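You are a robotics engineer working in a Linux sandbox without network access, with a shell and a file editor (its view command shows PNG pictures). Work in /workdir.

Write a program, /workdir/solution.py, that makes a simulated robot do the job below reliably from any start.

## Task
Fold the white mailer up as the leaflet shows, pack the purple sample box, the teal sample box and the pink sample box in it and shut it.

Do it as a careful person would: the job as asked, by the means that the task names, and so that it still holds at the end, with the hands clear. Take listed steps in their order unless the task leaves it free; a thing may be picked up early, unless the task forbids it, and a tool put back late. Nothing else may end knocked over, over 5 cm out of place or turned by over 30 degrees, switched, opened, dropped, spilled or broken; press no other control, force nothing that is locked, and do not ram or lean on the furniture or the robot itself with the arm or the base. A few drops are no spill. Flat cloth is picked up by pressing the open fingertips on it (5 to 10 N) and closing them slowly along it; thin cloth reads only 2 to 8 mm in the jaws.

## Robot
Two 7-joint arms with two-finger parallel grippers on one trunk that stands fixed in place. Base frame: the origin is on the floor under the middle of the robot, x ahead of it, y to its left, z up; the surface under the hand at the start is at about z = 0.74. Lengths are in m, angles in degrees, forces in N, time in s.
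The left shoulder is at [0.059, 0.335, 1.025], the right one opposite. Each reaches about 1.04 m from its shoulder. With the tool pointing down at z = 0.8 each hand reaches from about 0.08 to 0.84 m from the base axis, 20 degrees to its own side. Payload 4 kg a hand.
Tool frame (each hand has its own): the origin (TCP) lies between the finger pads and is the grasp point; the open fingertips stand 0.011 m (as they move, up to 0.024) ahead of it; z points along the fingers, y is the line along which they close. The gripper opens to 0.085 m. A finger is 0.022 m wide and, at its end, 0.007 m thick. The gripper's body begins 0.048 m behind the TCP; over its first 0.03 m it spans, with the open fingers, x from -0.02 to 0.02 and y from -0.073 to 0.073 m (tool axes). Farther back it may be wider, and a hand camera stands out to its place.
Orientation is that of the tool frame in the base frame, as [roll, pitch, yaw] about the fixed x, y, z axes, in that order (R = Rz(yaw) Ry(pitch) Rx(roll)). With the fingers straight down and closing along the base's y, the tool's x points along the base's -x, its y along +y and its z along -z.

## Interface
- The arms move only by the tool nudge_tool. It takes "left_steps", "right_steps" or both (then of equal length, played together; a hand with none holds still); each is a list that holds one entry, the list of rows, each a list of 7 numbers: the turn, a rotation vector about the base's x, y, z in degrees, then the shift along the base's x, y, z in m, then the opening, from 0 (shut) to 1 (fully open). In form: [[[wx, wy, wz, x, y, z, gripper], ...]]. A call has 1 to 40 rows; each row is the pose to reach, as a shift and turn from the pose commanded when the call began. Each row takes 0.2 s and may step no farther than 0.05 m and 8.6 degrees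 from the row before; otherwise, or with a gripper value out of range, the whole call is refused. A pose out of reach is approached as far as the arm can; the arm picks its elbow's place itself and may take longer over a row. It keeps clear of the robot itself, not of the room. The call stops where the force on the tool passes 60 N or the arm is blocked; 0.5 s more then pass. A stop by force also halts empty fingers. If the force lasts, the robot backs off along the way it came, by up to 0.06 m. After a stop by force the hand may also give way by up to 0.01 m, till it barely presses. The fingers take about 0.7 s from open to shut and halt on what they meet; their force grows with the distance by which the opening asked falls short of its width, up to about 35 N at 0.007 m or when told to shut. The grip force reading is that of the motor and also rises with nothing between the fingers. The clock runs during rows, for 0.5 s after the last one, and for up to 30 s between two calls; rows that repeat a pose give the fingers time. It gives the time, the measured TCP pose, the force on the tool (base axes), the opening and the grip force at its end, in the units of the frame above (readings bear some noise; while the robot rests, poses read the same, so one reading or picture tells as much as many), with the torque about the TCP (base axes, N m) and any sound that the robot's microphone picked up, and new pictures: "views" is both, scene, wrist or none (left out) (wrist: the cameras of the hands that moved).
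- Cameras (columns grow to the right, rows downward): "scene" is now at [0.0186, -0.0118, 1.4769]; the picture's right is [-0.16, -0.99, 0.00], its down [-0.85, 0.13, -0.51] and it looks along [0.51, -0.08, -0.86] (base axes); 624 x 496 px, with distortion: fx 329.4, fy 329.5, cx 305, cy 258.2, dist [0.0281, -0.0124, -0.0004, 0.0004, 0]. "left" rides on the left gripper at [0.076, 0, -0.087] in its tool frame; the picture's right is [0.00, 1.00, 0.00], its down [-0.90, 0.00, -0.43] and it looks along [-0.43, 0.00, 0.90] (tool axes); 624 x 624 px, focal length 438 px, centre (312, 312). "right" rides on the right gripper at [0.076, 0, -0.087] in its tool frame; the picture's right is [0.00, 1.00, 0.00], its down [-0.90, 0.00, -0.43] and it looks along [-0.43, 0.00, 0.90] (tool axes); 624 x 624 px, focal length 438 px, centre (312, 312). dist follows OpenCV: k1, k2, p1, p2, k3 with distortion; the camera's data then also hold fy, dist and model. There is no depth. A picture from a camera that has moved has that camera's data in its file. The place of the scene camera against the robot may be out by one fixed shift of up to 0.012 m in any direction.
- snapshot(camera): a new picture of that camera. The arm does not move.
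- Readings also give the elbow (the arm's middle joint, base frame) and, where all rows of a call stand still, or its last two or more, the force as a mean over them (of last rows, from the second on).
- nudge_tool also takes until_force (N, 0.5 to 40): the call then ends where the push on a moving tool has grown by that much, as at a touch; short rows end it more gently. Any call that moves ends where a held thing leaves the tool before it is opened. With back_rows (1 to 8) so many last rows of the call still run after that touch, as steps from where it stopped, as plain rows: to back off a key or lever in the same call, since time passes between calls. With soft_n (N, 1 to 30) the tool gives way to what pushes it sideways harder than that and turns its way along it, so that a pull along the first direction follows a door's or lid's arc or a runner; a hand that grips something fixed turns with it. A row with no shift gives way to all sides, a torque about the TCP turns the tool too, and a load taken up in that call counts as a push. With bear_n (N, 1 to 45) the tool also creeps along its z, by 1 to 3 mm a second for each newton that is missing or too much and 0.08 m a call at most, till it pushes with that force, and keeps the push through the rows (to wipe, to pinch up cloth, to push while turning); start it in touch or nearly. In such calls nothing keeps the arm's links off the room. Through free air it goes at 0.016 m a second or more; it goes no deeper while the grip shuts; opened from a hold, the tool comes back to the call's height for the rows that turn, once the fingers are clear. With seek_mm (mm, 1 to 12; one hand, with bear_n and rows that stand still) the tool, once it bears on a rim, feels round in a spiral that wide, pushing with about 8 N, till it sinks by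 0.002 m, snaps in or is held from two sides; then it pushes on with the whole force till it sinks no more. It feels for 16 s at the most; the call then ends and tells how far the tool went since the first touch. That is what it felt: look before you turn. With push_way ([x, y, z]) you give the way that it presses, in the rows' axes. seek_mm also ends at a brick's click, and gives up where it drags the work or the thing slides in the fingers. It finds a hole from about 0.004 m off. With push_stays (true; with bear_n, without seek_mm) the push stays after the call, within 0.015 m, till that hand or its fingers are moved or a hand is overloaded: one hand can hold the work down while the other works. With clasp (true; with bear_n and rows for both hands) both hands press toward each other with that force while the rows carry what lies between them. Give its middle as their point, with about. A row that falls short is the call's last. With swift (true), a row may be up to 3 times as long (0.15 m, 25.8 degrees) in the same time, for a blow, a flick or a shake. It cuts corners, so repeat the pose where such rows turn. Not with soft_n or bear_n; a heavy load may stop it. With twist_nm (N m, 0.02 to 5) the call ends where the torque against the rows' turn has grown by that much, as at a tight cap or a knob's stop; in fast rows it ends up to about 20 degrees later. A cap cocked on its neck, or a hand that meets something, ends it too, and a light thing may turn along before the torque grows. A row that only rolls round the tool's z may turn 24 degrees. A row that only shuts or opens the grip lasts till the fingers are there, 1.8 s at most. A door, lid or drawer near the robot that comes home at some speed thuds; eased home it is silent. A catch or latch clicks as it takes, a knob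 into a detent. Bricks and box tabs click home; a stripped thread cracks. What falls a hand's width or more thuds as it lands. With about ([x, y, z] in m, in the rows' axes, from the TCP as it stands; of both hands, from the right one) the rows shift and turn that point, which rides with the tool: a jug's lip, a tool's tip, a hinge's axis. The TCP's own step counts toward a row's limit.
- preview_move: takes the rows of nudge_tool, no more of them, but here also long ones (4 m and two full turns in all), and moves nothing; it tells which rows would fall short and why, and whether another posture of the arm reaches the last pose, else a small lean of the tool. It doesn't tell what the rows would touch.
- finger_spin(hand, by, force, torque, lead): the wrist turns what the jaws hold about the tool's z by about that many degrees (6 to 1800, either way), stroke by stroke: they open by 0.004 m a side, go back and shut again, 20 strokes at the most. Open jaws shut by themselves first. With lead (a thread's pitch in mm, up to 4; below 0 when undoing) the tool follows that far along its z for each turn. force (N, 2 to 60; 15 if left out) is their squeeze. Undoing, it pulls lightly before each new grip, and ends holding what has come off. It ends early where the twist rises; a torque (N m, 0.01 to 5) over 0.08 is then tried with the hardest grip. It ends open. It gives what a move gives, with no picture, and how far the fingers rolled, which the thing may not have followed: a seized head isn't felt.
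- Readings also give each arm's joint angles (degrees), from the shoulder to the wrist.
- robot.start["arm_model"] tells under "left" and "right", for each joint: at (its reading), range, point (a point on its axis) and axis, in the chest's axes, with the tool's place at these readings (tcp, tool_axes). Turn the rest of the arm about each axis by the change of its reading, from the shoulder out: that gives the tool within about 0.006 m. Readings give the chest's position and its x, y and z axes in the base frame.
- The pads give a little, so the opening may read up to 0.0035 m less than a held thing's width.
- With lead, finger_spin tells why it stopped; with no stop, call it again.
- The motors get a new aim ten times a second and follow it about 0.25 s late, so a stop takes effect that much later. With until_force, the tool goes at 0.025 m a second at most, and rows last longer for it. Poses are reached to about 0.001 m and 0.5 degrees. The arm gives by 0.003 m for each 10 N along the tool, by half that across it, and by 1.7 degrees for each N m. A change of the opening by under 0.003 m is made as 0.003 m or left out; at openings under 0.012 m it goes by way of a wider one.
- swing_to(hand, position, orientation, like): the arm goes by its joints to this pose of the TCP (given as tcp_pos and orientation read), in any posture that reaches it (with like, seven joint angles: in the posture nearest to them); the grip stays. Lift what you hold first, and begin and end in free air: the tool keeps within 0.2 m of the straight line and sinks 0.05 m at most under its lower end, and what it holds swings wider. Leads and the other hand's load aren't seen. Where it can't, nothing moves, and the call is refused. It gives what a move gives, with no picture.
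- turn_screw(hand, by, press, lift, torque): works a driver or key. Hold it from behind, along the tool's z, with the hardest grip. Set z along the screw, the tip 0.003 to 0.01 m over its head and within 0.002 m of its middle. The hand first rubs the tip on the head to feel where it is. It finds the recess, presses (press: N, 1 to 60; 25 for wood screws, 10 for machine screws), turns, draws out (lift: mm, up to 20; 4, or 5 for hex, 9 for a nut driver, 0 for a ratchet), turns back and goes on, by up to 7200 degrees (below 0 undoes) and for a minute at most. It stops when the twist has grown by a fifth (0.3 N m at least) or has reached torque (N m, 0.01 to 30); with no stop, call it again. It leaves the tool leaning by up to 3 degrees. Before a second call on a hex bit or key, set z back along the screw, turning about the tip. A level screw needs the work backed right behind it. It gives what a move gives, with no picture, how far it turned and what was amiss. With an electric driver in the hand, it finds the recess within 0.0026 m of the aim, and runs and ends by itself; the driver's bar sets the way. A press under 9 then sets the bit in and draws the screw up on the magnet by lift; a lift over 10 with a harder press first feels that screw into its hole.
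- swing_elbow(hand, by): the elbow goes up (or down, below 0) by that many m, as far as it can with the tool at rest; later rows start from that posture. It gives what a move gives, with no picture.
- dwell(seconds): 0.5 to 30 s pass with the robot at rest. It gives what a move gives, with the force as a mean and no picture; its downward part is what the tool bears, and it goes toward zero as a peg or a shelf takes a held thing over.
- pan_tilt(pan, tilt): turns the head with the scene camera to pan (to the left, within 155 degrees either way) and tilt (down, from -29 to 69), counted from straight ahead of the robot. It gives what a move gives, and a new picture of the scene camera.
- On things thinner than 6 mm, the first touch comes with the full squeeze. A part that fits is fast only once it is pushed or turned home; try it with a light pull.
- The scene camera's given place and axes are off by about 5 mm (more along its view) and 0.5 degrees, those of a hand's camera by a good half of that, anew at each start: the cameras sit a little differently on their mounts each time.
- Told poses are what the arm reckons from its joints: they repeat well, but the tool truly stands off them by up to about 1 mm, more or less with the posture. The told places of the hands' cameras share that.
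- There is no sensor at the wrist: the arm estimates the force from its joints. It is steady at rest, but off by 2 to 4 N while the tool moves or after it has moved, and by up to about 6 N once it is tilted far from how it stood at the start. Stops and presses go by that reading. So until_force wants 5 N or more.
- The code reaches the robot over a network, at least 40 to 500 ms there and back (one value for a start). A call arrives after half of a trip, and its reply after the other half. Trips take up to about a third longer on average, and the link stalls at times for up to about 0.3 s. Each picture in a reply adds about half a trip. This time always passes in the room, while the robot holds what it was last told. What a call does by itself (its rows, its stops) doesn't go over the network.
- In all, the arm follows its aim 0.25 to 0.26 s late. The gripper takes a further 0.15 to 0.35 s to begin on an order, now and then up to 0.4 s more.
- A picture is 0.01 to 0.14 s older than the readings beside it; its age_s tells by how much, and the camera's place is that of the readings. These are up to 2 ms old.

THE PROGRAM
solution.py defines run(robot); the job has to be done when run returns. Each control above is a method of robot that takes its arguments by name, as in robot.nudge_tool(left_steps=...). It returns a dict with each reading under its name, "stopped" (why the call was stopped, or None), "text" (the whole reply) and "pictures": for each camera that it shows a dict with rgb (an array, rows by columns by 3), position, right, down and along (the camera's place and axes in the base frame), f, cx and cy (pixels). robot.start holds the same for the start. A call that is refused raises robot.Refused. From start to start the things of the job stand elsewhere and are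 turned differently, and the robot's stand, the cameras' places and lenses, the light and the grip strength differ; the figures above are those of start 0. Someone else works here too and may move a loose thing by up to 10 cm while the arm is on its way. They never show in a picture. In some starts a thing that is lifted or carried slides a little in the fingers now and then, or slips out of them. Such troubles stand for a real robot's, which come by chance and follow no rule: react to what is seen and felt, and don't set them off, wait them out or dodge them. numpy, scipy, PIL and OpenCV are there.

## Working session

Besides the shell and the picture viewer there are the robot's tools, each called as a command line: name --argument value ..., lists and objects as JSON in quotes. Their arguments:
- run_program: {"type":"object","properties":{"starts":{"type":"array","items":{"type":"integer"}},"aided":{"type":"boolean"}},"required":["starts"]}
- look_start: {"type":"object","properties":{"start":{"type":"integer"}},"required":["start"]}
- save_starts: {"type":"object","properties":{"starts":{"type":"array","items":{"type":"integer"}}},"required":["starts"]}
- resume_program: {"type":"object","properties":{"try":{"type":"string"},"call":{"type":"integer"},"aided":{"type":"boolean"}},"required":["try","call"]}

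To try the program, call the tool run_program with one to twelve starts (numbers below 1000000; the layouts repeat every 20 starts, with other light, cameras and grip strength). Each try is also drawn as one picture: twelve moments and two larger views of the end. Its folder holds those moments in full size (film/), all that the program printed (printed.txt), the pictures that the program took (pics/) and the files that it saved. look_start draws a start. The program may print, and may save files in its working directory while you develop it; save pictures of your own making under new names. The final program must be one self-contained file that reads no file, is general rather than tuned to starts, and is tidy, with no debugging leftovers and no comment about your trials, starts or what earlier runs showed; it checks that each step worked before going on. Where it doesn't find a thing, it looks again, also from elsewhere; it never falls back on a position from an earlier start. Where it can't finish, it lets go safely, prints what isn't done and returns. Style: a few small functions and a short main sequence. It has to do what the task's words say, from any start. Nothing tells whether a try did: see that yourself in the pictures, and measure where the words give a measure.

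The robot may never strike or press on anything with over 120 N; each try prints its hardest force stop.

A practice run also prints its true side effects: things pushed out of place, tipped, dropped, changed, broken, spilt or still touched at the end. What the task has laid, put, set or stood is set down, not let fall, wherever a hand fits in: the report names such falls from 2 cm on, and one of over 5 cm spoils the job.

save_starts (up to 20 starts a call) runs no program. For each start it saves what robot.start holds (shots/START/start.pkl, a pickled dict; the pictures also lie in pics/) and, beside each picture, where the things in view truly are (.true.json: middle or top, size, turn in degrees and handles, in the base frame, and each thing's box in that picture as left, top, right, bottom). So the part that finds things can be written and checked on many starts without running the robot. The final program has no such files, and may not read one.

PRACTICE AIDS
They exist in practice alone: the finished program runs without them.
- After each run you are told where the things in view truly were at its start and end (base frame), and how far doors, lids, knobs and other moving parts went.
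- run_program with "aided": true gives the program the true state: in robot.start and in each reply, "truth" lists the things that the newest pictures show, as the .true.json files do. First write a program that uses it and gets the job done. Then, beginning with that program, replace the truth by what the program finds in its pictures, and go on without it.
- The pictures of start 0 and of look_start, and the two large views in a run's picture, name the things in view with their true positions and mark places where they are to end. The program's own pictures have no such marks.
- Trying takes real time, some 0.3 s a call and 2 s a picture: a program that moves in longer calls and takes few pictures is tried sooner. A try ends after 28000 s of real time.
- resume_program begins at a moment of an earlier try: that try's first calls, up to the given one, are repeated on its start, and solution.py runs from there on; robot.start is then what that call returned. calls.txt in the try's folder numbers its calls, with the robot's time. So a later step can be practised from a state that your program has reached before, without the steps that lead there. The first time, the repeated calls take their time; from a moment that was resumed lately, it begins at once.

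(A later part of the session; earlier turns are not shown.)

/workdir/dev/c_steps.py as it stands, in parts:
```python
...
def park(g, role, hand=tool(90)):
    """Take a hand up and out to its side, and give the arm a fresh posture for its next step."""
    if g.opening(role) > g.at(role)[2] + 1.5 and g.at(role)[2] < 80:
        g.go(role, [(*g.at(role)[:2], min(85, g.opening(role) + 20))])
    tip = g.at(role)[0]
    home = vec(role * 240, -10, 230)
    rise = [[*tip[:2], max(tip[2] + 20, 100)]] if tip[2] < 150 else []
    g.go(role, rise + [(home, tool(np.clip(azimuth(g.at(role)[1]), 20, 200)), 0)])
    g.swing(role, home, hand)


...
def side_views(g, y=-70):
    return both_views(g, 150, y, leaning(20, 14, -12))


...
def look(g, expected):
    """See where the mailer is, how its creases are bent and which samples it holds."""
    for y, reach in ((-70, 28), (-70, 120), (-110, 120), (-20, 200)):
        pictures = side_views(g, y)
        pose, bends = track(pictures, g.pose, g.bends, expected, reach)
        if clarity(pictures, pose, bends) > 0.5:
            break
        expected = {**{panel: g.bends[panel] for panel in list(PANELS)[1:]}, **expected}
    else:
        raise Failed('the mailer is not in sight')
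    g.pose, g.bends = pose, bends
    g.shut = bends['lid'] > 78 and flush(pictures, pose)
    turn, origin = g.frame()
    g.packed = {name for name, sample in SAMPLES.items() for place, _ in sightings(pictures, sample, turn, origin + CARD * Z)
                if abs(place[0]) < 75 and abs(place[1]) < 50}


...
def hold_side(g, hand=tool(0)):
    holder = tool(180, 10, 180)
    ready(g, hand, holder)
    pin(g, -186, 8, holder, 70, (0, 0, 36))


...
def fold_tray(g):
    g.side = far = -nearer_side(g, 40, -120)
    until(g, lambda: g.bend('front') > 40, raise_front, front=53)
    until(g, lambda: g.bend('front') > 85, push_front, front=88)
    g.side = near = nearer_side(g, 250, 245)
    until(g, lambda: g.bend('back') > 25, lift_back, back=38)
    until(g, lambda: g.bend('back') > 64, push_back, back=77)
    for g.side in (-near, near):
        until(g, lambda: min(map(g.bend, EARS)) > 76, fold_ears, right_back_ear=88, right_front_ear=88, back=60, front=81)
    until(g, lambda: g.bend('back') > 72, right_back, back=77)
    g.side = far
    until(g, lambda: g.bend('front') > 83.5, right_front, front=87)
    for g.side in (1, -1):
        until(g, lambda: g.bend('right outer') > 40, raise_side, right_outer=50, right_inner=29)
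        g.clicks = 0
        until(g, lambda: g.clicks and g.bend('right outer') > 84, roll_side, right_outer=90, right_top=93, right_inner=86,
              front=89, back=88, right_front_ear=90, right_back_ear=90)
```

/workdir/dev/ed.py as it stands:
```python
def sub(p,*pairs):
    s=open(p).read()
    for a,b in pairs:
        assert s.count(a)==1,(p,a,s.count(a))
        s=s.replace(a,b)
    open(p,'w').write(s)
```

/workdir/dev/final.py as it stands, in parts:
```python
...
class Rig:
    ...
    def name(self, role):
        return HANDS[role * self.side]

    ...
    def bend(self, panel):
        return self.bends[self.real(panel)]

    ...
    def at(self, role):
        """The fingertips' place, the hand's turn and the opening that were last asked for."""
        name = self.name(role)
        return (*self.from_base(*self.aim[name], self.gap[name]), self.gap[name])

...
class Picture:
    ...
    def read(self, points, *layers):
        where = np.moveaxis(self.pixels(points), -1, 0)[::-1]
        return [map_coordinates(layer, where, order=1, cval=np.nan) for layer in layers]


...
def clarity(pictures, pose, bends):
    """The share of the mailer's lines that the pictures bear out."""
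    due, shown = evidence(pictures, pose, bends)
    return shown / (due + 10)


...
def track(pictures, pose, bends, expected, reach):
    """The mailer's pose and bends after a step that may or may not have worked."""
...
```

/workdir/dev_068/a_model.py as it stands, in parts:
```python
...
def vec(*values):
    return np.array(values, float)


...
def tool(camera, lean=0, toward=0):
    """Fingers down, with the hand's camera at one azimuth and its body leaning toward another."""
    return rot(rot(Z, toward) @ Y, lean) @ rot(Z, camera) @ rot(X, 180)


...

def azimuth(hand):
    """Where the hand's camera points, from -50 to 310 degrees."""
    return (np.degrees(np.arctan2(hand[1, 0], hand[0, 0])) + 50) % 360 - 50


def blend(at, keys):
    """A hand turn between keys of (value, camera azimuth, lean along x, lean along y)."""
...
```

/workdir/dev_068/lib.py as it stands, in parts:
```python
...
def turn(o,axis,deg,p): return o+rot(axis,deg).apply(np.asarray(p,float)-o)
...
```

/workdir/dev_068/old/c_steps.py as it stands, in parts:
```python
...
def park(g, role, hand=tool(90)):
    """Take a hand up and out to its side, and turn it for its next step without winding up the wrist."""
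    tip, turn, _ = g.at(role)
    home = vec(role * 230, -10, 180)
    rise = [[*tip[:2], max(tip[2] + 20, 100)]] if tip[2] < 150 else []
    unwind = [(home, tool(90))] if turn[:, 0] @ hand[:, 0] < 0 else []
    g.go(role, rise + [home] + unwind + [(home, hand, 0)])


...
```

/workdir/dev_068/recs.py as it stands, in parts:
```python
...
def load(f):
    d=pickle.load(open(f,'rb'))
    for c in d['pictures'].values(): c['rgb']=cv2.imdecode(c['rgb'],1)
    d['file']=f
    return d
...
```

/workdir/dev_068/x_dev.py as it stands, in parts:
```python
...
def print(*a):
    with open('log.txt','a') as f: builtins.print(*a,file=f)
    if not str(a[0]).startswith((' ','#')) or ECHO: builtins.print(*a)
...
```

run_program --starts '[30,32,34,35,36,37]' --aided true

```text
start 30: the program ran to its end; ended at 1541 s after 620 calls; force stops 0; side effects: none; picture: runs/074_start30/film.png
truly, at the start (base frame, m): white mailer middle [0.385, -0.058, 0.741], turned -66.0 degrees; purple sample box middle [0.431, 0.246, 0.748], turned -29.0 degrees; white mailer inside top [0.389, -0.057, 0.743], turned -66.0 degrees; teal sample box middle [0.659, 0.158, 0.748], turned -62.0 degrees; pink sample box middle [0.591, -0.256, 0.748], turned 72.0 degrees; white mailer right inner wall middle [0.461, -0.231, 0.741], turned to 0.0 degrees (shut 90.0, open 0.0); white mailer right wall top middle [0.448, -0.2, 0.741], turned to 0.0 degrees (shut 90.0, open 0.0); white mailer right outer wall middle [0.434, -0.168, 0.741], turned to -0.0 degrees (shut 90.0, open 0.0); white mailer right back ear middle [0.509, -0.124, 0.741], turned to 0.0 degrees (shut 90.0, open 0.0); white mailer right front ear middle [0.35, -0.194, 0.741], turned to -0.0 degrees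 (shut 90.0, open 0.0); white mailer left lid wing middle [0.505, 0.104, 0.741], turned to 0.0 degrees (shut 90.0, open 0.0); white mailer left back ear middle [0.42, 0.077, 0.741], turned to 0.0 degrees (shut 90.0, open 0.0); white mailer right lid wing middle [0.586, -0.08, 0.741], turned to 0.0 degrees (shut 90.0, open 0.0); teal box middle [0.54, -0.47, 0.758], turned -90.0 degrees; white mailer left inner wall middle [0.309, 0.115, 0.741], turned to 0.0 degrees (shut 90.0, open 0.0); white mailer back wall middle [0.466, -0.023, 0.741], turned to -0.0 degrees (shut 90.0, open 0.0)
truly, at the end (base frame, m): white mailer right wall top middle [0.442, -0.127, 0.804], turned to 92.6 degrees (shut 90.0, open 0.0); white mailer left wall top middle [0.371, 0.028, 0.804], turned to 92.5 degrees (shut 90.0, open 0.0); white mailer right lid wing middle [0.438, -0.116, 0.78], turned to 99.2 degrees (shut 90.0, open 0.0); white mailer left lid wing middle [0.377, 0.018, 0.78], turned to 97.2 degrees (shut 90.0, open 0.0); white mailer right outer wall middle [0.443, -0.13, 0.773], turned to 89.6 degrees (shut 90.0, open 0.0); white mailer left outer wall middle [0.37, 0.031, 0.773], turned to 89.6 degrees (shut 90.0, open 0.0); white mailer right inner wall middle [0.44, -0.124, 0.773], turned to 86.7 degrees (shut 90.0, open 0.0); white mailer left inner wall middle [0.373, 0.024, 0.773], turned to 86.9 degrees (shut 90.0, open 0.0); white mailer lid middle [0.407, -0.049, 0.803], turned to 91.5 degrees (shut 90.0, open 0.0); white mailer tuck flap middle [0.358, -0.072, 0.773], turned to 88.1 degrees (shut 90.0, open 0.0); white mailer front wall middle [0.355, -0.073, 0.773], turned to 89.6 degrees (shut 90.0, open 0.0); white mailer back wall middle [0.458, -0.026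, 0.773], turned to 90.3 degrees (shut 90.0, open 0.0); teal box middle [0.54, -0.47, 0.758], turned -90.0 degrees
truly, parts that move: white mailer right inner wall turns from 90 (shut) to 0 (open) degrees: 0 at the start, 0 to 108.3 on the way, 86.7 at the end; white mailer right wall top turns from 90 (shut) to 0 (open) degrees: 0 at the start, -0.7 to 98.3 on the way, 92.6 at the end; white mailer right outer wall turns from 90 (shut) to 0 (open) degrees: -0 at the start, -0.1 to 90.6 on the way, 89.6 at the end; white mailer right back ear turns from 90 (shut) to 0 (open) degrees: 0 at the start, -1.9 to 145 on the way, 89.5 at the end; white mailer right front ear turns from 90 (shut) to 0 (open) degrees: -0 at the start, -51.6 to 166.6 on the way, 89.7 at the end; white mailer left lid wing turns from 90 (shut) to 0 (open) degrees: 0 at the start, 0 to 169.1 on the way, 97.2 at the end; white mailer left back ear turns from 90 (shut) to 0 (open) degrees: 0 at the start, -1.3 to 139.6 on the way, 89.5 at the end; white mailer right lid wing turns from 90 (shut) to 0 (open) degrees: 0 at the start, -1.4 to 171.8 on the way, 99.2 at the end
pack purple was cut short: it has moved
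The mailer is folded, packed and shut.

start 32: the program ran to its end; ended at 214 s after 73 calls; force stops 1, the hardest at 60 N; side effects: none; picture: runs/074_start32/film.png
truly, at the start (base frame, m): white mailer middle [0.41, 0.168, 0.741], turned -69.0 degrees; purple sample box middle [0.48, 0.426, 0.748], turned 67.0 degrees; white mailer inside top [0.414, 0.17, 0.743], turned -69.0 degrees; teal sample box middle [0.612, 0.432, 0.748], turned -86.0 degrees; pink sample box middle [0.63, -0.02, 0.748], turned -67.0 degrees; white mailer right front ear middle [0.37, 0.034, 0.741], turned to -0.0 degrees (shut 90.0, open 0.0); white mailer right wall top middle [0.467, 0.024, 0.741], turned to 0.0 degrees (shut 90.0, open 0.0); white mailer right inner wall middle [0.479, -0.008, 0.741], turned to 0.0 degrees (shut 90.0, open 0.0); white mailer right outer wall middle [0.454, 0.056, 0.741], turned to -0.0 degrees (shut 90.0, open 0.0); roller bush middle [0.55, 0.67, 0.745], turned -90.0 degrees; pinch roller middle [0.63, 0.63, 0.751], turned -90.0 degrees; white mailer left lid wing middle [0.537, 0.325, 0.741], turned to 0.0 degrees (shut 90.0, open 0.0); white mailer front wall middle [0.329, 0.136, 0.741], turned to 0.0 degrees (shut 90.0, open 0.0); white mailer left back ear middle [0.451, 0.302, 0.741], turned to 0.0 degrees (shut 90.0, open 0.0); white mailer left inner wall middle [0.342, 0.344, 0.741], turned to 0.0 degrees (shut 90.0, open 0.0); white mailer right back ear middle [0.531, 0.097, 0.741], turned to 0.0 degrees (shut 90.0, open 0.0)
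truly, at the end (base frame, m): white mailer middle [0.413, 0.171, 0.742], turned -68.0 degrees; purple sample box middle [0.48, 0.426, 0.748], turned 67.0 degrees; white mailer inside top [0.416, 0.173, 0.743], turned -68.0 degrees; teal sample box middle [0.612, 0.432, 0.748], turned -86.0 degrees; pink sample box middle [0.63, -0.02, 0.748], turned -67.0 degrees; white mailer left inner wall middle [0.341, 0.346, 0.741], turned to 0.8 degrees (shut 90.0, open 0.0); white mailer right inner wall middle [0.484, -0.004, 0.742], turned to 0.0 degrees (shut 90.0, open 0.0); white mailer right front ear middle [0.393, 0.046, 0.771], turned to -20.1 degrees (shut 90.0, open 0.0); white mailer left front ear middle [0.311, 0.246, 0.771], turned to -20.1 degrees (shut 90.0, open 0.0); white mailer left wall top middle [0.354, 0.314, 0.742], turned to -0.9 degrees (shut 90.0, open 0.0); white mailer right wall top middle [0.471, 0.028, 0.742], turned to 0.1 degrees (shut 90.0, open 0.0); white mailer left outer wall middle [0.367, 0.282, 0.742], turned to 0.0 degrees (shut 90.0, open 0.0); white mailer right outer wall middle [0.458, 0.06, 0.741], turned to 0.0 degrees (shut 90.0, open 0.0); white mailer left back ear middle [0.451, 0.306, 0.742], turned to 0.1 degrees (shut 90.0, open 0.0); white mailer right back ear middle [0.535, 0.102, 0.742], turned to 0.1 degrees (shut 90.0, open 0.0); white mailer front wall middle [0.36, 0.149, 0.773], turned to 88.3 degrees (shut 90.0, open 0.0)
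truly, parts that move: white mailer right front ear turns from 90 (shut) to 0 (open) degrees: -0 at the start, -47.2 to -0 on the way, -20.1 at the end; white mailer right wall top turns from 90 (shut) to 0 (open) degrees: 0 at the start, 0 to 0.1 on the way, 0.1 at the end; white mailer right inner wall turns from 90 (shut) to 0 (open) degrees: 0 at the start, 0 to 0 on the way, 0 at the end; white mailer right outer wall turns from 90 (shut) to 0 (open) degrees: -0 at the start, -0 to -0 on the way, 0 at the end; white mailer left lid wing turns from 90 (shut) to 0 (open) degrees: 0 at the start, 0 to 0.1 on the way, 0.1 at the end; white mailer front wall turns from 90 (shut) to 0 (open) degrees: 0 at the start, 0 to 153.8 on the way, 88.3 at the end; white mailer left back ear turns from 90 (shut) to 0 (open) degrees: 0 at the start, 0 to 0.1 on the way, 0.1 at the end; white mailer left inner wall turns from 90 (shut) to 0 (open) degrees: 0 at the start, 0 to 0.9 on the way, 0.8 at the end
Not done, the mailer is not shut (packed: nothing): stopped in row 1 (left hand): the force on the tool passed its limit at 60 N (the readings are from after the stop); the commanded pose is now the measured one

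start 34: the program ran to its end; ended at 447 s after 155 calls; force stops 1, the hardest at 60 N; side effects: none; picture: runs/074_start34/film.png
truly, at the start (base frame, m): white mailer middle [0.486, 0.056, 0.741], turned -102.0 degrees; purple sample box middle [0.676, 0.246, 0.748], turned -137.0 degrees; white mailer inside top [0.49, 0.055, 0.743], turned -102.0 degrees; teal sample box middle [0.775, 0.147, 0.748], turned -137.0 degrees; pink sample box middle [0.566, -0.195, 0.748], turned -107.0 degrees; white mailer left inner wall middle [0.526, 0.241, 0.741], turned to 0.0 degrees (shut 90.0, open 0.0); white mailer left wall top middle [0.519, 0.208, 0.741], turned to 0.0 degrees (shut 90.0, open 0.0); white mailer left outer wall middle [0.511, 0.173, 0.741], turned to -0.0 degrees (shut 90.0, open 0.0); white mailer left front ear middle [0.424, 0.182, 0.741], turned to -0.0 degrees (shut 90.0, open 0.0); white mailer left back ear middle [0.594, 0.145, 0.741], turned to 0.0 degrees (shut 90.0, open 0.0); white mailer right inner wall middle [0.446, -0.129, 0.741], turned to 0.0 degrees (shut 90.0, open 0.0); white mailer right wall top middle [0.453, -0.095, 0.741], turned to 0.0 degrees (shut 90.0, open 0.0); white mailer right outer wall middle [0.461, -0.061, 0.741], turned to -0.0 degrees (shut 90.0, open 0.0); white mailer right front ear middle [0.378, -0.033, 0.741], turned to -0.0 degrees (shut 90.0, open 0.0); white mailer right back ear middle [0.548, -0.07, 0.741], turned to 0.0 degrees (shut 90.0, open 0.0); roller bush middle [0.65, 0.57, 0.745], turned -90.0 degrees
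truly, at the end (base frame, m): white mailer middle [0.495, 0.057, 0.742], turned -99.0 degrees; purple sample box middle [0.676, 0.246, 0.748], turned -137.0 degrees; white mailer inside top [0.499, 0.056, 0.743], turned -99.0 degrees; teal sample box middle [0.775, 0.147, 0.748], turned -137.0 degrees; pink sample box middle [0.566, -0.195, 0.748], turned -107.0 degrees; white mailer right lid wing middle [0.592, -0.061, 0.844], turned to 0.1 degrees (shut 90.0, open 0.0); white mailer left lid wing middle [0.625, 0.136, 0.844], turned to 0.1 degrees (shut 90.0, open 0.0); white mailer left inner wall middle [0.526, 0.243, 0.743], turned to 0.6 degrees (shut 90.0, open 0.0); white mailer right inner wall middle [0.464, -0.13, 0.741], turned to 0.6 degrees (shut 90.0, open 0.0); white mailer right front ear middle [0.409, -0.04, 0.77], turned to -13.6 degrees (shut 90.0, open 0.0); white mailer right wall top middle [0.469, -0.096, 0.742], turned to -0.6 degrees (shut 90.0, open 0.0); white mailer left wall top middle [0.52, 0.209, 0.742], turned to 1.2 degrees (shut 90.0, open 0.0); white mailer left front ear middle [0.47, 0.145, 0.776], turned to 94.5 degrees (shut 90.0, open 0.0); white mailer left back ear middle [0.559, 0.136, 0.78], turned to 81.7 degrees (shut 90.0, open 0.0); white mailer right back ear middle [0.548, -0.064, 0.767], turned to -1.2 degrees (shut 90.0, open 0.0); white mailer right outer wall middle [0.475, -0.062, 0.742], turned to 0.0 degrees (shut 90.0, open 0.0)
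truly, parts that move: white mailer left inner wall turns from 90 (shut) to 0 (open) degrees: 0 at the start, 0 to 0.9 on the way, 0.6 at the end; white mailer left wall top turns from 90 (shut) to 0 (open) degrees: 0 at the start, -0.8 to 1.2 on the way, 1.2 at the end; white mailer left outer wall turns from 90 (shut) to 0 (open) degrees: -0 at the start, -0 to 0.1 on the way, 0 at the end; white mailer left front ear turns from 90 (shut) to 0 (open) degrees: -0 at the start, -34 to 162.3 on the way, 94.5 at the end; white mailer left back ear turns from 90 (shut) to 0 (open) degrees: 0 at the start, -2 to 142.3 on the way, 81.7 at the end; white mailer right inner wall turns from 90 (shut) to 0 (open) degrees: 0 at the start, 0 to 0.6 on the way, 0.6 at the end; white mailer right wall top turns from 90 (shut) to 0 (open) degrees: 0 at the start, -0.6 to 0 on the way, -0.6 at the end; white mailer right outer wall turns from 90 (shut) to 0 (open) degrees: -0 at the start, -0 to 0.2 on the way, 0 at the end
Not done, the mailer is not shut (packed: nothing): stopped in row 1 (right hand): the force on the tool passed its limit at 60 N (the readings are from after the stop); the commanded pose is now the measured one

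start 35: the program ran to its end; ended at 231 s after 73 calls; force stops 1, the hardest at 60 N; side effects: none; picture: runs/074_start35/film.png
truly, at the start (base frame, m): white mailer middle [0.419, 0.101, 0.741], turned -80.0 degrees; purple sample box middle [0.514, 0.463, 0.748], turned -79.0 degrees; white mailer inside top [0.423, 0.101, 0.743], turned -80.0 degrees; teal sample box middle [0.553, 0.384, 0.748], turned -179.0 degrees; pink sample box middle [0.605, -0.072, 0.748], turned 74.0 degrees; white mailer right front ear middle [0.353, -0.023, 0.741], turned to -0.0 degrees (shut 90.0, open 0.0); white mailer right outer wall middle [0.441, -0.017, 0.741], turned to -0.0 degrees (shut 90.0, open 0.0); white mailer right wall top middle [0.447, -0.052, 0.741], turned to 0.0 degrees (shut 90.0, open 0.0); white mailer front wall middle [0.333, 0.085, 0.741], turned to 0.0 degrees (shut 90.0, open 0.0); white mailer right inner wall middle [0.453, -0.086, 0.741], turned to 0.0 degrees (shut 90.0, open 0.0); white mailer right back ear middle [0.524, 0.008, 0.741], turned to 0.0 degrees (shut 90.0, open 0.0); white mailer back wall middle [0.506, 0.116, 0.741], turned to -0.0 degrees (shut 90.0, open 0.0); white mailer left front ear middle [0.314, 0.193, 0.741], turned to -0.0 degrees (shut 90.0, open 0.0); white mailer left outer wall middle [0.398, 0.219, 0.741], turned to -0.0 degrees (shut 90.0, open 0.0); white mailer right lid wing middle [0.609, 0.033, 0.741], turned to 0.0 degrees (shut 90.0, open 0.0); white mailer lid middle [0.591, 0.132, 0.741], turned to -0.0 degrees (shut 90.0, open 0.0)
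truly, at the end (base frame, m): white mailer middle [0.422, 0.103, 0.742], turned -79.0 degrees; purple sample box middle [0.514, 0.463, 0.748], turned -79.0 degrees; white mailer inside top [0.425, 0.103, 0.743], turned -79.0 degrees; teal sample box middle [0.553, 0.384, 0.748], turned -179.0 degrees; pink sample box middle [0.605, -0.072, 0.748], turned 74.0 degrees; white mailer left inner wall middle [0.384, 0.288, 0.741], turned to 0.5 degrees (shut 90.0, open 0.0); white mailer right inner wall middle [0.459, -0.083, 0.742], turned to 0.0 degrees (shut 90.0, open 0.0); white mailer right front ear middle [0.377, -0.016, 0.772], turned to -25.8 degrees (shut 90.0, open 0.0); white mailer left front ear middle [0.334, 0.195, 0.772], turned to -25.8 degrees (shut 90.0, open 0.0); white mailer left wall top middle [0.391, 0.254, 0.742], turned to -0.6 degrees (shut 90.0, open 0.0); white mailer right wall top middle [0.452, -0.049, 0.742], turned to 0.0 degrees (shut 90.0, open 0.0); white mailer left outer wall middle [0.398, 0.22, 0.742], turned to 0.0 degrees (shut 90.0, open 0.0); white mailer right outer wall middle [0.445, -0.015, 0.742], turned to 0.0 degrees (shut 90.0, open 0.0); white mailer left back ear middle [0.485, 0.228, 0.742], turned to 0.1 degrees (shut 90.0, open 0.0); white mailer right back ear middle [0.528, 0.012, 0.742], turned to 0.1 degrees (shut 90.0, open 0.0); white mailer front wall middle [0.366, 0.091, 0.773], turned to 90.3 degrees (shut 90.0, open 0.0)
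truly, parts that move: white mailer right front ear turns from 90 (shut) to 0 (open) degrees: -0 at the start, -56.4 to -0 on the way, -25.8 at the end; white mailer right outer wall turns from 90 (shut) to 0 (open) degrees: -0 at the start, -0 to 0.1 on the way, 0 at the end; white mailer right wall top turns from 90 (shut) to 0 (open) degrees: 0 at the start, 0 to 0 on the way, 0 at the end; white mailer front wall turns from 90 (shut) to 0 (open) degrees: 0 at the start, 0 to 156.3 on the way, 90.3 at the end; white mailer right inner wall turns from 90 (shut) to 0 (open) degrees: 0 at the start, 0 to 0 on the way, 0 at the end; white mailer right back ear turns from 90 (shut) to 0 (open) degrees: 0 at the start, 0 to 0.1 on the way, 0.1 at the end; white mailer back wall turns from 90 (shut) to 0 (open) degrees: -0 at the start, -0 to -0 on the way, -0 at the end; white mailer left front ear turns from 90 (shut) to 0 (open) degrees: -0 at the start, -56.4 to -0 on the way, -25.8 at the end
Not done, the mailer is not shut (packed: nothing): stopped in row 1 (left hand): the force on the tool passed its limit at 60 N (the readings are from after the stop); the commanded pose is now the measured one

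start 36: the program ran to its end; ended at 348 s after 115 calls; force stops 1, the hardest at 60 N; side effects: none; picture: runs/074_start36/film.png
truly, at the start (base frame, m): white mailer middle [0.326, 0.03, 0.741], turned -89.0 degrees; purple sample box middle [0.391, 0.302, 0.748], turned 28.0 degrees; white mailer inside top [0.33, 0.03, 0.743], turned -89.0 degrees; teal sample box middle [0.493, 0.236, 0.748], turned 90.0 degrees; pink sample box middle [0.522, -0.146, 0.748], turned -41.0 degrees; white mailer right lid wing middle [0.501, -0.069, 0.741], turned to 0.0 degrees (shut 90.0, open 0.0); white mailer right back ear middle [0.413, -0.079, 0.741], turned to 0.0 degrees (shut 90.0, open 0.0); white mailer lid middle [0.5, 0.031, 0.741], turned to -0.0 degrees (shut 90.0, open 0.0); white mailer tuck flap middle [0.583, 0.032, 0.741], turned to -0.0 degrees (shut 90.0, open 0.0); white mailer back wall middle [0.414, 0.031, 0.741], turned to -0.0 degrees (shut 90.0, open 0.0); pinch roller middle [0.58, 0.58, 0.751], turned -90.0 degrees; white mailer right wall top middle [0.327, -0.125, 0.741], turned to 0.0 degrees (shut 90.0, open 0.0); white mailer right outer wall middle [0.327, -0.09, 0.741], turned to -0.0 degrees (shut 90.0, open 0.0); white mailer right inner wall middle [0.327, -0.159, 0.741], turned to 0.0 degrees (shut 90.0, open 0.0); post cap middle [0.655, 0.565, 0.748], turned 90.0 degrees; roller bush middle [0.5, 0.62, 0.745], turned -90.0 degrees
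truly, at the end (base frame, m): white mailer middle [0.333, 0.03, 0.742], turned -90.0 degrees; purple sample box middle [0.391, 0.302, 0.748], turned 28.0 degrees; white mailer inside top [0.337, 0.03, 0.743], turned -90.0 degrees; teal sample box middle [0.493, 0.236, 0.748], turned 90.0 degrees; pink sample box middle [0.522, -0.146, 0.748], turned -41.0 degrees; white mailer left lid wing middle [0.415, 0.13, 0.857], turned to 0.2 degrees (shut 90.0, open 0.0); white mailer right lid wing middle [0.416, -0.07, 0.857], turned to 0.2 degrees (shut 90.0, open 0.0); white mailer left inner wall middle [0.332, 0.219, 0.742], turned to 0.7 degrees (shut 90.0, open 0.0); white mailer right inner wall middle [0.333, -0.16, 0.741], turned to 0.6 degrees (shut 90.0, open 0.0); white mailer left front ear middle [0.264, 0.137, 0.772], turned to -26.8 degrees (shut 90.0, open 0.0); white mailer right front ear middle [0.265, -0.078, 0.772], turned to -26.8 degrees (shut 90.0, open 0.0); white mailer left wall top middle [0.332, 0.184, 0.742], turned to -0.7 degrees (shut 90.0, open 0.0); white mailer right wall top middle [0.333, -0.125, 0.742], turned to -0.7 degrees (shut 90.0, open 0.0); white mailer left back ear middle [0.396, 0.14, 0.771], turned to -1.3 degrees (shut 90.0, open 0.0); white mailer right back ear middle [0.397, -0.08, 0.771], turned to -1.3 degrees (shut 90.0, open 0.0); white mailer tuck flap middle [0.432, 0.03, 0.937], turned to 1.3 degrees (shut 90.0, open 0.0)
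truly, parts that move: white mailer right lid wing turns from 90 (shut) to 0 (open) degrees: 0 at the start, 0 to 0.2 on the way, 0.2 at the end; white mailer right back ear turns from 90 (shut) to 0 (open) degrees: 0 at the start, -2 to 0.1 on the way, -1.3 at the end; white mailer lid turns from 90 (shut) to 0 (open) degrees: -0 at the start, -0 to 11.2 on the way, 1.3 at the end; white mailer tuck flap turns from 90 (shut) to 0 (open) degrees: -0 at the start, -1.1 to 1.4 on the way, 1.3 at the end; white mailer back wall turns from 90 (shut) to 0 (open) degrees: -0 at the start, -0 to 83.4 on the way, 76.5 at the end; white mailer right wall top turns from 90 (shut) to 0 (open) degrees: 0 at the start, -0.7 to 0.1 on the way, -0.7 at the end; white mailer right outer wall turns from 90 (shut) to 0 (open) degrees: -0 at the start, -0 to 0.2 on the way, 0 at the end; white mailer right inner wall turns from 90 (shut) to 0 (open) degrees: 0 at the start, 0 to 0.7 on the way, 0.6 at the end
Not done, the mailer is not shut (packed: nothing): stopped in row 1 (right hand): the force on the tool passed its limit at 60 N (the readings are from after the stop); the commanded pose is now the measured one

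start 37: the program ran to its end; ended at 233 s after 75 calls; force stops 1, the hardest at 60 N; side effects: none; picture: runs/074_start37/film.png
truly, at the start (base frame, m): white mailer middle [0.375, 0.071, 0.741], turned -85.0 degrees; purple sample box middle [0.481, 0.344, 0.748], turned -105.0 degrees; white mailer inside top [0.379, 0.071, 0.743], turned -85.0 degrees; teal sample box middle [0.569, 0.324, 0.748], turned 118.0 degrees; pink sample box middle [0.605, -0.079, 0.748], turned -148.0 degrees; white mailer right outer wall middle [0.386, -0.049, 0.741], turned to -0.0 degrees (shut 90.0, open 0.0); white mailer right wall top middle [0.389, -0.083, 0.741], turned to 0.0 degrees (shut 90.0, open 0.0); white mailer right front ear middle [0.299, -0.047, 0.741], turned to -0.0 degrees (shut 90.0, open 0.0); white mailer right back ear middle [0.471, -0.031, 0.741], turned to 0.0 degrees (shut 90.0, open 0.0); pinch roller middle [0.58, 0.58, 0.751], turned -90.0 degrees; white mailer right inner wall middle [0.392, -0.118, 0.741], turned to 0.0 degrees (shut 90.0, open 0.0); white mailer front wall middle [0.288, 0.063, 0.741], turned to 0.0 degrees (shut 90.0, open 0.0); post cap middle [0.655, 0.565, 0.748], turned 90.0 degrees; white mailer back wall middle [0.463, 0.079, 0.741], turned to -0.0 degrees (shut 90.0, open 0.0); post cap middle [0.71, 0.565, 0.748], turned 90.0 degrees; white mailer left lid wing middle [0.54, 0.187, 0.741], turned to 0.0 degrees (shut 90.0, open 0.0)
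truly, at the end (base frame, m): white mailer middle [0.379, 0.073, 0.741], turned -83.0 degrees; purple sample box middle [0.481, 0.344, 0.748], turned -105.0 degrees; white mailer inside top [0.383, 0.074, 0.743], turned -83.0 degrees; teal sample box middle [0.569, 0.324, 0.748], turned 118.0 degrees; pink sample box middle [0.605, -0.079, 0.748], turned -148.0 degrees; white mailer right inner wall middle [0.402, -0.115, 0.742], turned to 0.0 degrees (shut 90.0, open 0.0); white mailer left inner wall middle [0.357, 0.261, 0.741], turned to 0.5 degrees (shut 90.0, open 0.0); white mailer right front ear middle [0.328, -0.043, 0.771], turned to -17.0 degrees (shut 90.0, open 0.0); white mailer left front ear middle [0.302, 0.174, 0.771], turned to -17.0 degrees (shut 90.0, open 0.0); white mailer right wall top middle [0.398, -0.081, 0.742], turned to 0.0 degrees (shut 90.0, open 0.0); white mailer left wall top middle [0.361, 0.227, 0.742], turned to -0.6 degrees (shut 90.0, open 0.0); white mailer right outer wall middle [0.394, -0.046, 0.742], turned to 0.1 degrees (shut 90.0, open 0.0); white mailer left outer wall middle [0.365, 0.192, 0.742], turned to 0.1 degrees (shut 90.0, open 0.0); white mailer left back ear middle [0.452, 0.193, 0.742], turned to 0.1 degrees (shut 90.0, open 0.0); white mailer right back ear middle [0.478, -0.026, 0.742], turned to 0.1 degrees (shut 90.0, open 0.0); white mailer front wall middle [0.323, 0.066, 0.773], turned to 88.8 degrees (shut 90.0, open 0.0)
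truly, parts that move: white mailer right outer wall turns from 90 (shut) to 0 (open) degrees: -0 at the start, -0 to 0.1 on the way, 0.1 at the end; white mailer right wall top turns from 90 (shut) to 0 (open) degrees: 0 at the start, 0 to 0 on the way, 0 at the end; white mailer right front ear turns from 90 (shut) to 0 (open) degrees: -0 at the start, -38.6 to -0 on the way, -17 at the end; white mailer right back ear turns from 90 (shut) to 0 (open) degrees: 0 at the start, 0 to 0.1 on the way, 0.1 at the end; white mailer right inner wall turns from 90 (shut) to 0 (open) degrees: 0 at the start, 0 to 0 on the way, 0 at the end; white mailer front wall turns from 90 (shut) to 0 (open) degrees: 0 at the start, 0 to 151.2 on the way, 88.8 at the end; white mailer back wall turns from 90 (shut) to 0 (open) degrees: -0 at the start, -0 to -0 on the way, -0 at the end; white mailer left lid wing turns from 90 (shut) to 0 (open) degrees: 0 at the start, 0 to 0.2 on the way, 0.2 at the end
Not done, the mailer is not shut (packed: nothing): stopped in row 1 (left hand): the force on the tool passed its limit at 60 N (the readings are from after the stop); the commanded pose is now the measured one
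```

```bash
cd /workdir; for s in 32 34 36; do dev/lg 074_start$s | cut -c1-130; tail -8 runs/074_start$s/moves.txt | sed 's/  */ /g; s/\[ /[/g; s/ \]/]/g'; done; dev/lg 074_start30 1 16 | cut -c1-130; for s in 35 37; do dev/lg 074_start$s 1 1; done
```

```text
 ! 11 right hand out of reach, : row 8 (row 8: the arm would meet the other arm; short by 0.007 m and 0.0 degrees)
## survey 33 94s cpu3 q0.67/0.85/0.93/0.86/0.93/0.89/0.90 [410.4 168. -68.6] | err [0.3 -0.1 0.4] 
## raise_front1 54 157s cpu4 q0.90 [409.6 169.5 -68.5] front=52 | err [0.2 0.2 0.4] 
 ! 69 stopped in row 1 (left hand): the force on the tool passed its limit at 60 N (the readings are from after the stop); RESET
## push_front1 69 200s cpu0 q [409.6 169.5 -68.5] | err [0.2 0.2 0.4] 
Not done, the mailer is not shut (packed: nothing): stopped in row 1 (left hand): the force on the tool passed its limit at 60 N (
46 [138] raise_front:6 R p[30.6 -100.6 89.5] e[0.6 -0.6 -0.5] F[-2.9 3.3 -1.6] g0
59 [174] pin:3 L p[-186.1 6.9 12.2] e[-0.1 -1.1 0.3] F[0.7 1.5 -3.] g71
60 [176] pin:4 L p[-186.2 8. 3.5] e[-0.2 -0. 10.6] F[-0.8 -0.7 24.3] g72
61 [178] bear:5 L p[-185.9 7.7 2.2] e[0.5 0.1 14.6] F[2.7 -1.6 35.7] g75
62 [184] push_front:5 R p[-25.9 -19.3 37.8] e[-0.9 -3.4 7.2] F[0.4 -6.7 11.4] g0
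63 [185] push_front:7 R p[-25.7 -16.9 34.6] e[-1.6 -4.4 11.2] F[1.5 -10.7 16.4] g0
64 [185] push_front:7 R p[-26. -15.3 32.3] e[-2.5 -3.7 12.9] F[0.7 -12.1 18.7] g0
66 [192] push_front:9 R p[-25. -90.6 100.1] e[0. -0.6 0.1] F[-1.1 2.6 0.3] g0
## survey 33 96s cpu3 q0.66/0.84/0.91/0.83/0.91/0.89/0.90 [485.1 55.3 -102.3] | err [-0.9 -1. -0.3] 
## raise_front1 55 161s cpu4 q0.90 [483.7 57.2 -102.2] front=52 | err [-0.6 -0.8 -0.1] 
## push_front1 78 215s cpu4 q0.89 [491. 56.5 -100.] front=87 RFE=-13 LFE=-14 | err [-1. -0.6 -0.2] 
 ! 95 left hand out of reach, : row 13 (row 13: joint 6, 7 at its end (1 is at the shoulder); short by 0.021 m and 7.0 degrees)
## lift_back1 100 290s cpu6 q0.95 [491.2 56.7 -99.] back=36 | err [-1. -0.6 -0.2] 
## push_back1 122 343s cpu5 q0.90 [490.1 56.8 -98.8] back=76 | err [-0.8 -0.9 0.] 
 ! 151 stopped in row 1 (right hand): the force on the tool passed its limit at 60 N (the readings are from after the stop); RESET
## fold_ears-1 151 433s cpu0 q [490.1 56.8 -98.8] | err [-0.8 -0.9 0.] 
Not done, the mailer is not shut (packed: nothing): stopped in row 1 (right hand): the force on the tool passed its limit at 60 N 
134 [370] fold_ears:9 L p[106.7 20.8 15.1] e[0.7 0.8 -0.1] F[2.7 -0.2 -1.1] g0
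136 [376] fold_ears:11 L p[190.2 0.1 110.1] e[0.2 0.1 0.1] F[0.9 1.3 -1.5] g0
139 [389] fold_ears:8 L p[161.1 20.4 33.6] e[-0.2 -0.6 -0.1] F[0.9 0.3 0.5] g0
140 [394] fold_ears:9 L p[53.5 26.1 10.3] e[-0.5 0.1 -0.1] F[2. -0.4 -1.2] g0
142 [401] fold_ears:11 L p[190. -0.3 110.1] e[0. -0.3 0.1] F[0.3 -0. -1.1] g0
145 [406] fold_ears:8 L p[152.3 -112.3 33.7] e[-0.3 -0.8 -0.6] F[0.5 -0.2 0.2] g0
146 [414] fold_ears:9 L p[56.4 -28.7 8.2] e[0.4 -0.7 -0.3] F[1.6 1.2 -0.6] g0
148 [422] fold_ears:11 L p[189.5 -1.3 109.4] e[-0.5 -1.3 -0.6] F[0.9 0.1 -0.6] g0
## survey 33 94s cpu4 q0.75/0.84/0.91/0.85/0.91/0.90/0.91 [325.9 29.5 -89.3] | err [0.3 -0.2 -0.1] 
## raise_front1 54 159s cpu4 q0.91 [327.4 30.2 -88.6] front=52 | err [0.5 -0. 0.3] 
## push_front1 76 213s cpu4 q0.81 [331. 30.6 -87.5] front=90 | err [0.4 -0.4 0.3] LFE+26 RFE+26
## lift_back-1 98 291s cpu6 q0.88 [332.8 29.3 -89.6] back=37 LFE=-27 | err [0.2 -0.2 0.4] RFE+25
 ! 111 stopped in row 1 (right hand): the force on the tool passed its limit at 60 N (the readings are from after the stop); RESET
## push_back-1 111 335s cpu0 q [332.8 29.3 -89.6] | err [0.2 -0.2 0.4] RFE+25
Not done, the mailer is not shut (packed: nothing): stopped in row 1 (right hand): the force on the tool passed its limit at 60 N 
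85 [248] lift_back:8 L p[80.9 244.4 0.3] e[7.9 1.4 1.8] F[9.3 2.1 3.1] g0
87 [258] lift_back:9 L p[80.2 62. 182.6] e[7.2 0.8 -1.3] F[11.5 3. -2.8] g0
89 [264] lift_back:11 L p[200.1 100. 160.] e[0.1 -0. -0.] F[-0.8 -0.5 -1.9] g0
103 [309] pin:3 R p[-185.3 7.3 11.3] e[0.7 -0.7 -0.6] F[1. 0.1 0.2] g70
104 [311] pin:4 R p[-185.9 8.1 3.] e[0.1 0.1 10.1] F[-2.2 -3.2 29.4] g73
105 [312] bear:5 R p[-186. 7.4 2.6] e[1.1 1.1 12.7] F[0.2 -2.6 35.] g74
106 [319] push_back:8 L p[49.8 -93.1 116.3] e[-0.2 0. 0.] F[-0.8 2. 0.9] g0
108 [328] push_back:10 L p[180.4 183.3 148.2] e[0.4 0.5 0.4] F[-0.1 -0.7 -3.1] g0
## survey 33 94s cpu3 q0.72/0.83/0.93/0.84/0.92/0.90/0.90 [386.2 -57.9 -66.1] | err [0.8 0.1 0.2] 
## raise_front-1 54 157s cpu4 q0.89 [385.9 -58.5 -66.5] front=53 | err [1. 0.4 0.2] 
## push_front-1 76 210s cpu4 q0.87 [391.5 -56.7 -68.] front=88 RFE=-22 LFE=-22 | err [0.9 0.3 0.2] 
 ! 93 right hand out of reach, : row 13 (row 13: joint 6, 7 at its end (1 is at the shoulder); short by 0.022 m and 7.0 degrees)
## lift_back-1 98 283s cpu6 q0.92 [392.1 -57. -69.1] back=36 | err [1.1 0.3 0.2] 
## push_back-1 119 334s cpu5 q0.86 [391.7 -56.6 -69.1] back=75 | err [0.7 0.5 0.2] 
## fold_ears1 155 435s cpu10 q0.90 [398.7 -51.4 -66.9] front=75 back=58 RFE=96 RBE=83 | err [0.9 0.7 0.1] 
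## fold_ears-1 191 544s cpu11 q0.87 [400. -51.1 -67.3] front=82 LFE=89 LBE=80 | err [1. 0.5 0.] 
## right_back-1 211 596s cpu6 q0.87 [399.9 -51.1 -67.4] back=76 | err [0.8 0.7 0.4] 
## right_front-1 235 650s cpu4 q0.80 [399.9 -51.1 -67.5] front=89 | err [0.8 0.7 0.2] 
## survey 33 102s cpu3 q0.66/0.82/0.92/0.85/0.91/0.91/0.89 [418.4 99.7 -80.] | err [-0.8 -1.1 -0.2] 
## survey 33 99s cpu3 q0.63/0.84/0.93/0.85/0.92/0.90/0.89 [374. 72.2 -84.7] | err [-1.1 1.4 0.2] 
```

```bash
cd /workdir; python3 - <<'EOF'
exec(open('dev/ed.py').read())
sub('dev/c_steps.py',
("g.at(role)[2] + 1.5 and g.at(role)[2] < 80:","g.at(role)[2] + 1.5 and g.at(role)[2] < 60:"),
('''    tip = g.at(role)[0]
    home = vec(role * 240, -10, 230)
''','''    tip, turn, _ = g.at(role)
    home, wound = vec(role * 240, -10, 230), g.reply[g.name(role) + '_joint angles'][6]
    unwound = tool(np.degrees(np.arctan2(turn[1, 0], turn[0, 0])) - role * (wound - np.clip(wound, -110, 110)))
'''),
("(home, tool(np.clip(azimuth(g.at(role)[1]), 20, 200)), 0)","(home, unwound, 0)"),
("end=152","end=149"),
("g.bend('front') > 85, push_front, front=88","g.bend('front') > 84.5, push_front, front=87"),
("g.bend('front') > 83.5, right_front, front=87","g.bend('front') > 83, right_front, front=86"),
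("holder, 70, (0, 0, 36))","holder, 70, (0, 0, 32))"),
('''        pictures = side_views(g, y)
        pose, bends = track(pictures, g.pose, g.bends, expected, reach)
        if clarity(pictures, pose, bends) > 0.5:
            break
        expected =''','''        with suppress(Failed):
            pictures = side_views(g, y)
            pose, bends = track(pictures, g.pose, g.bends, expected, reach)
            if clarity(pictures, pose, bends) > 0.5:
                break
        expected ='''))
sub('dev/a_model.py',
('''def azimuth(hand):
    """Where the hand's camera points, from -50 to 310 degrees."""
    return (np.degrees(np.arctan2(hand[1, 0], hand[0, 0])) + 50) % 360 - 50


''',''))
EOF
grep -n azimuth dev/[a-d]_*.py dev/[vw]_*.py; ls shots | head -3; python3 -c "
import pickle,glob
d=pickle.load(open(glob.glob('/workdir/shots/*/start.pkl')[0],'rb')); print([k for k in d if 'joint' in k], d['left_joint angles'])"; dev/mk
```

```text
dev/a_model.py:100:    """Fingers down, with the hand's camera at one azimuth and its body leaning toward another."""
dev/a_model.py:109:    """A hand turn between keys of (value, camera azimuth, lean along x, lean along y)."""
dev/c_steps.py:208:EAR_STROKES = (  # the ear, the bend below which it needs the stroke, and keys of x, y, camera azimuth, lean x, lean y
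0
1
10
['left_joint angles', 'right_joint angles'] [-13.0, 20.7, -35.8, 80.8, 12.0, 82.3, 157.4]
```

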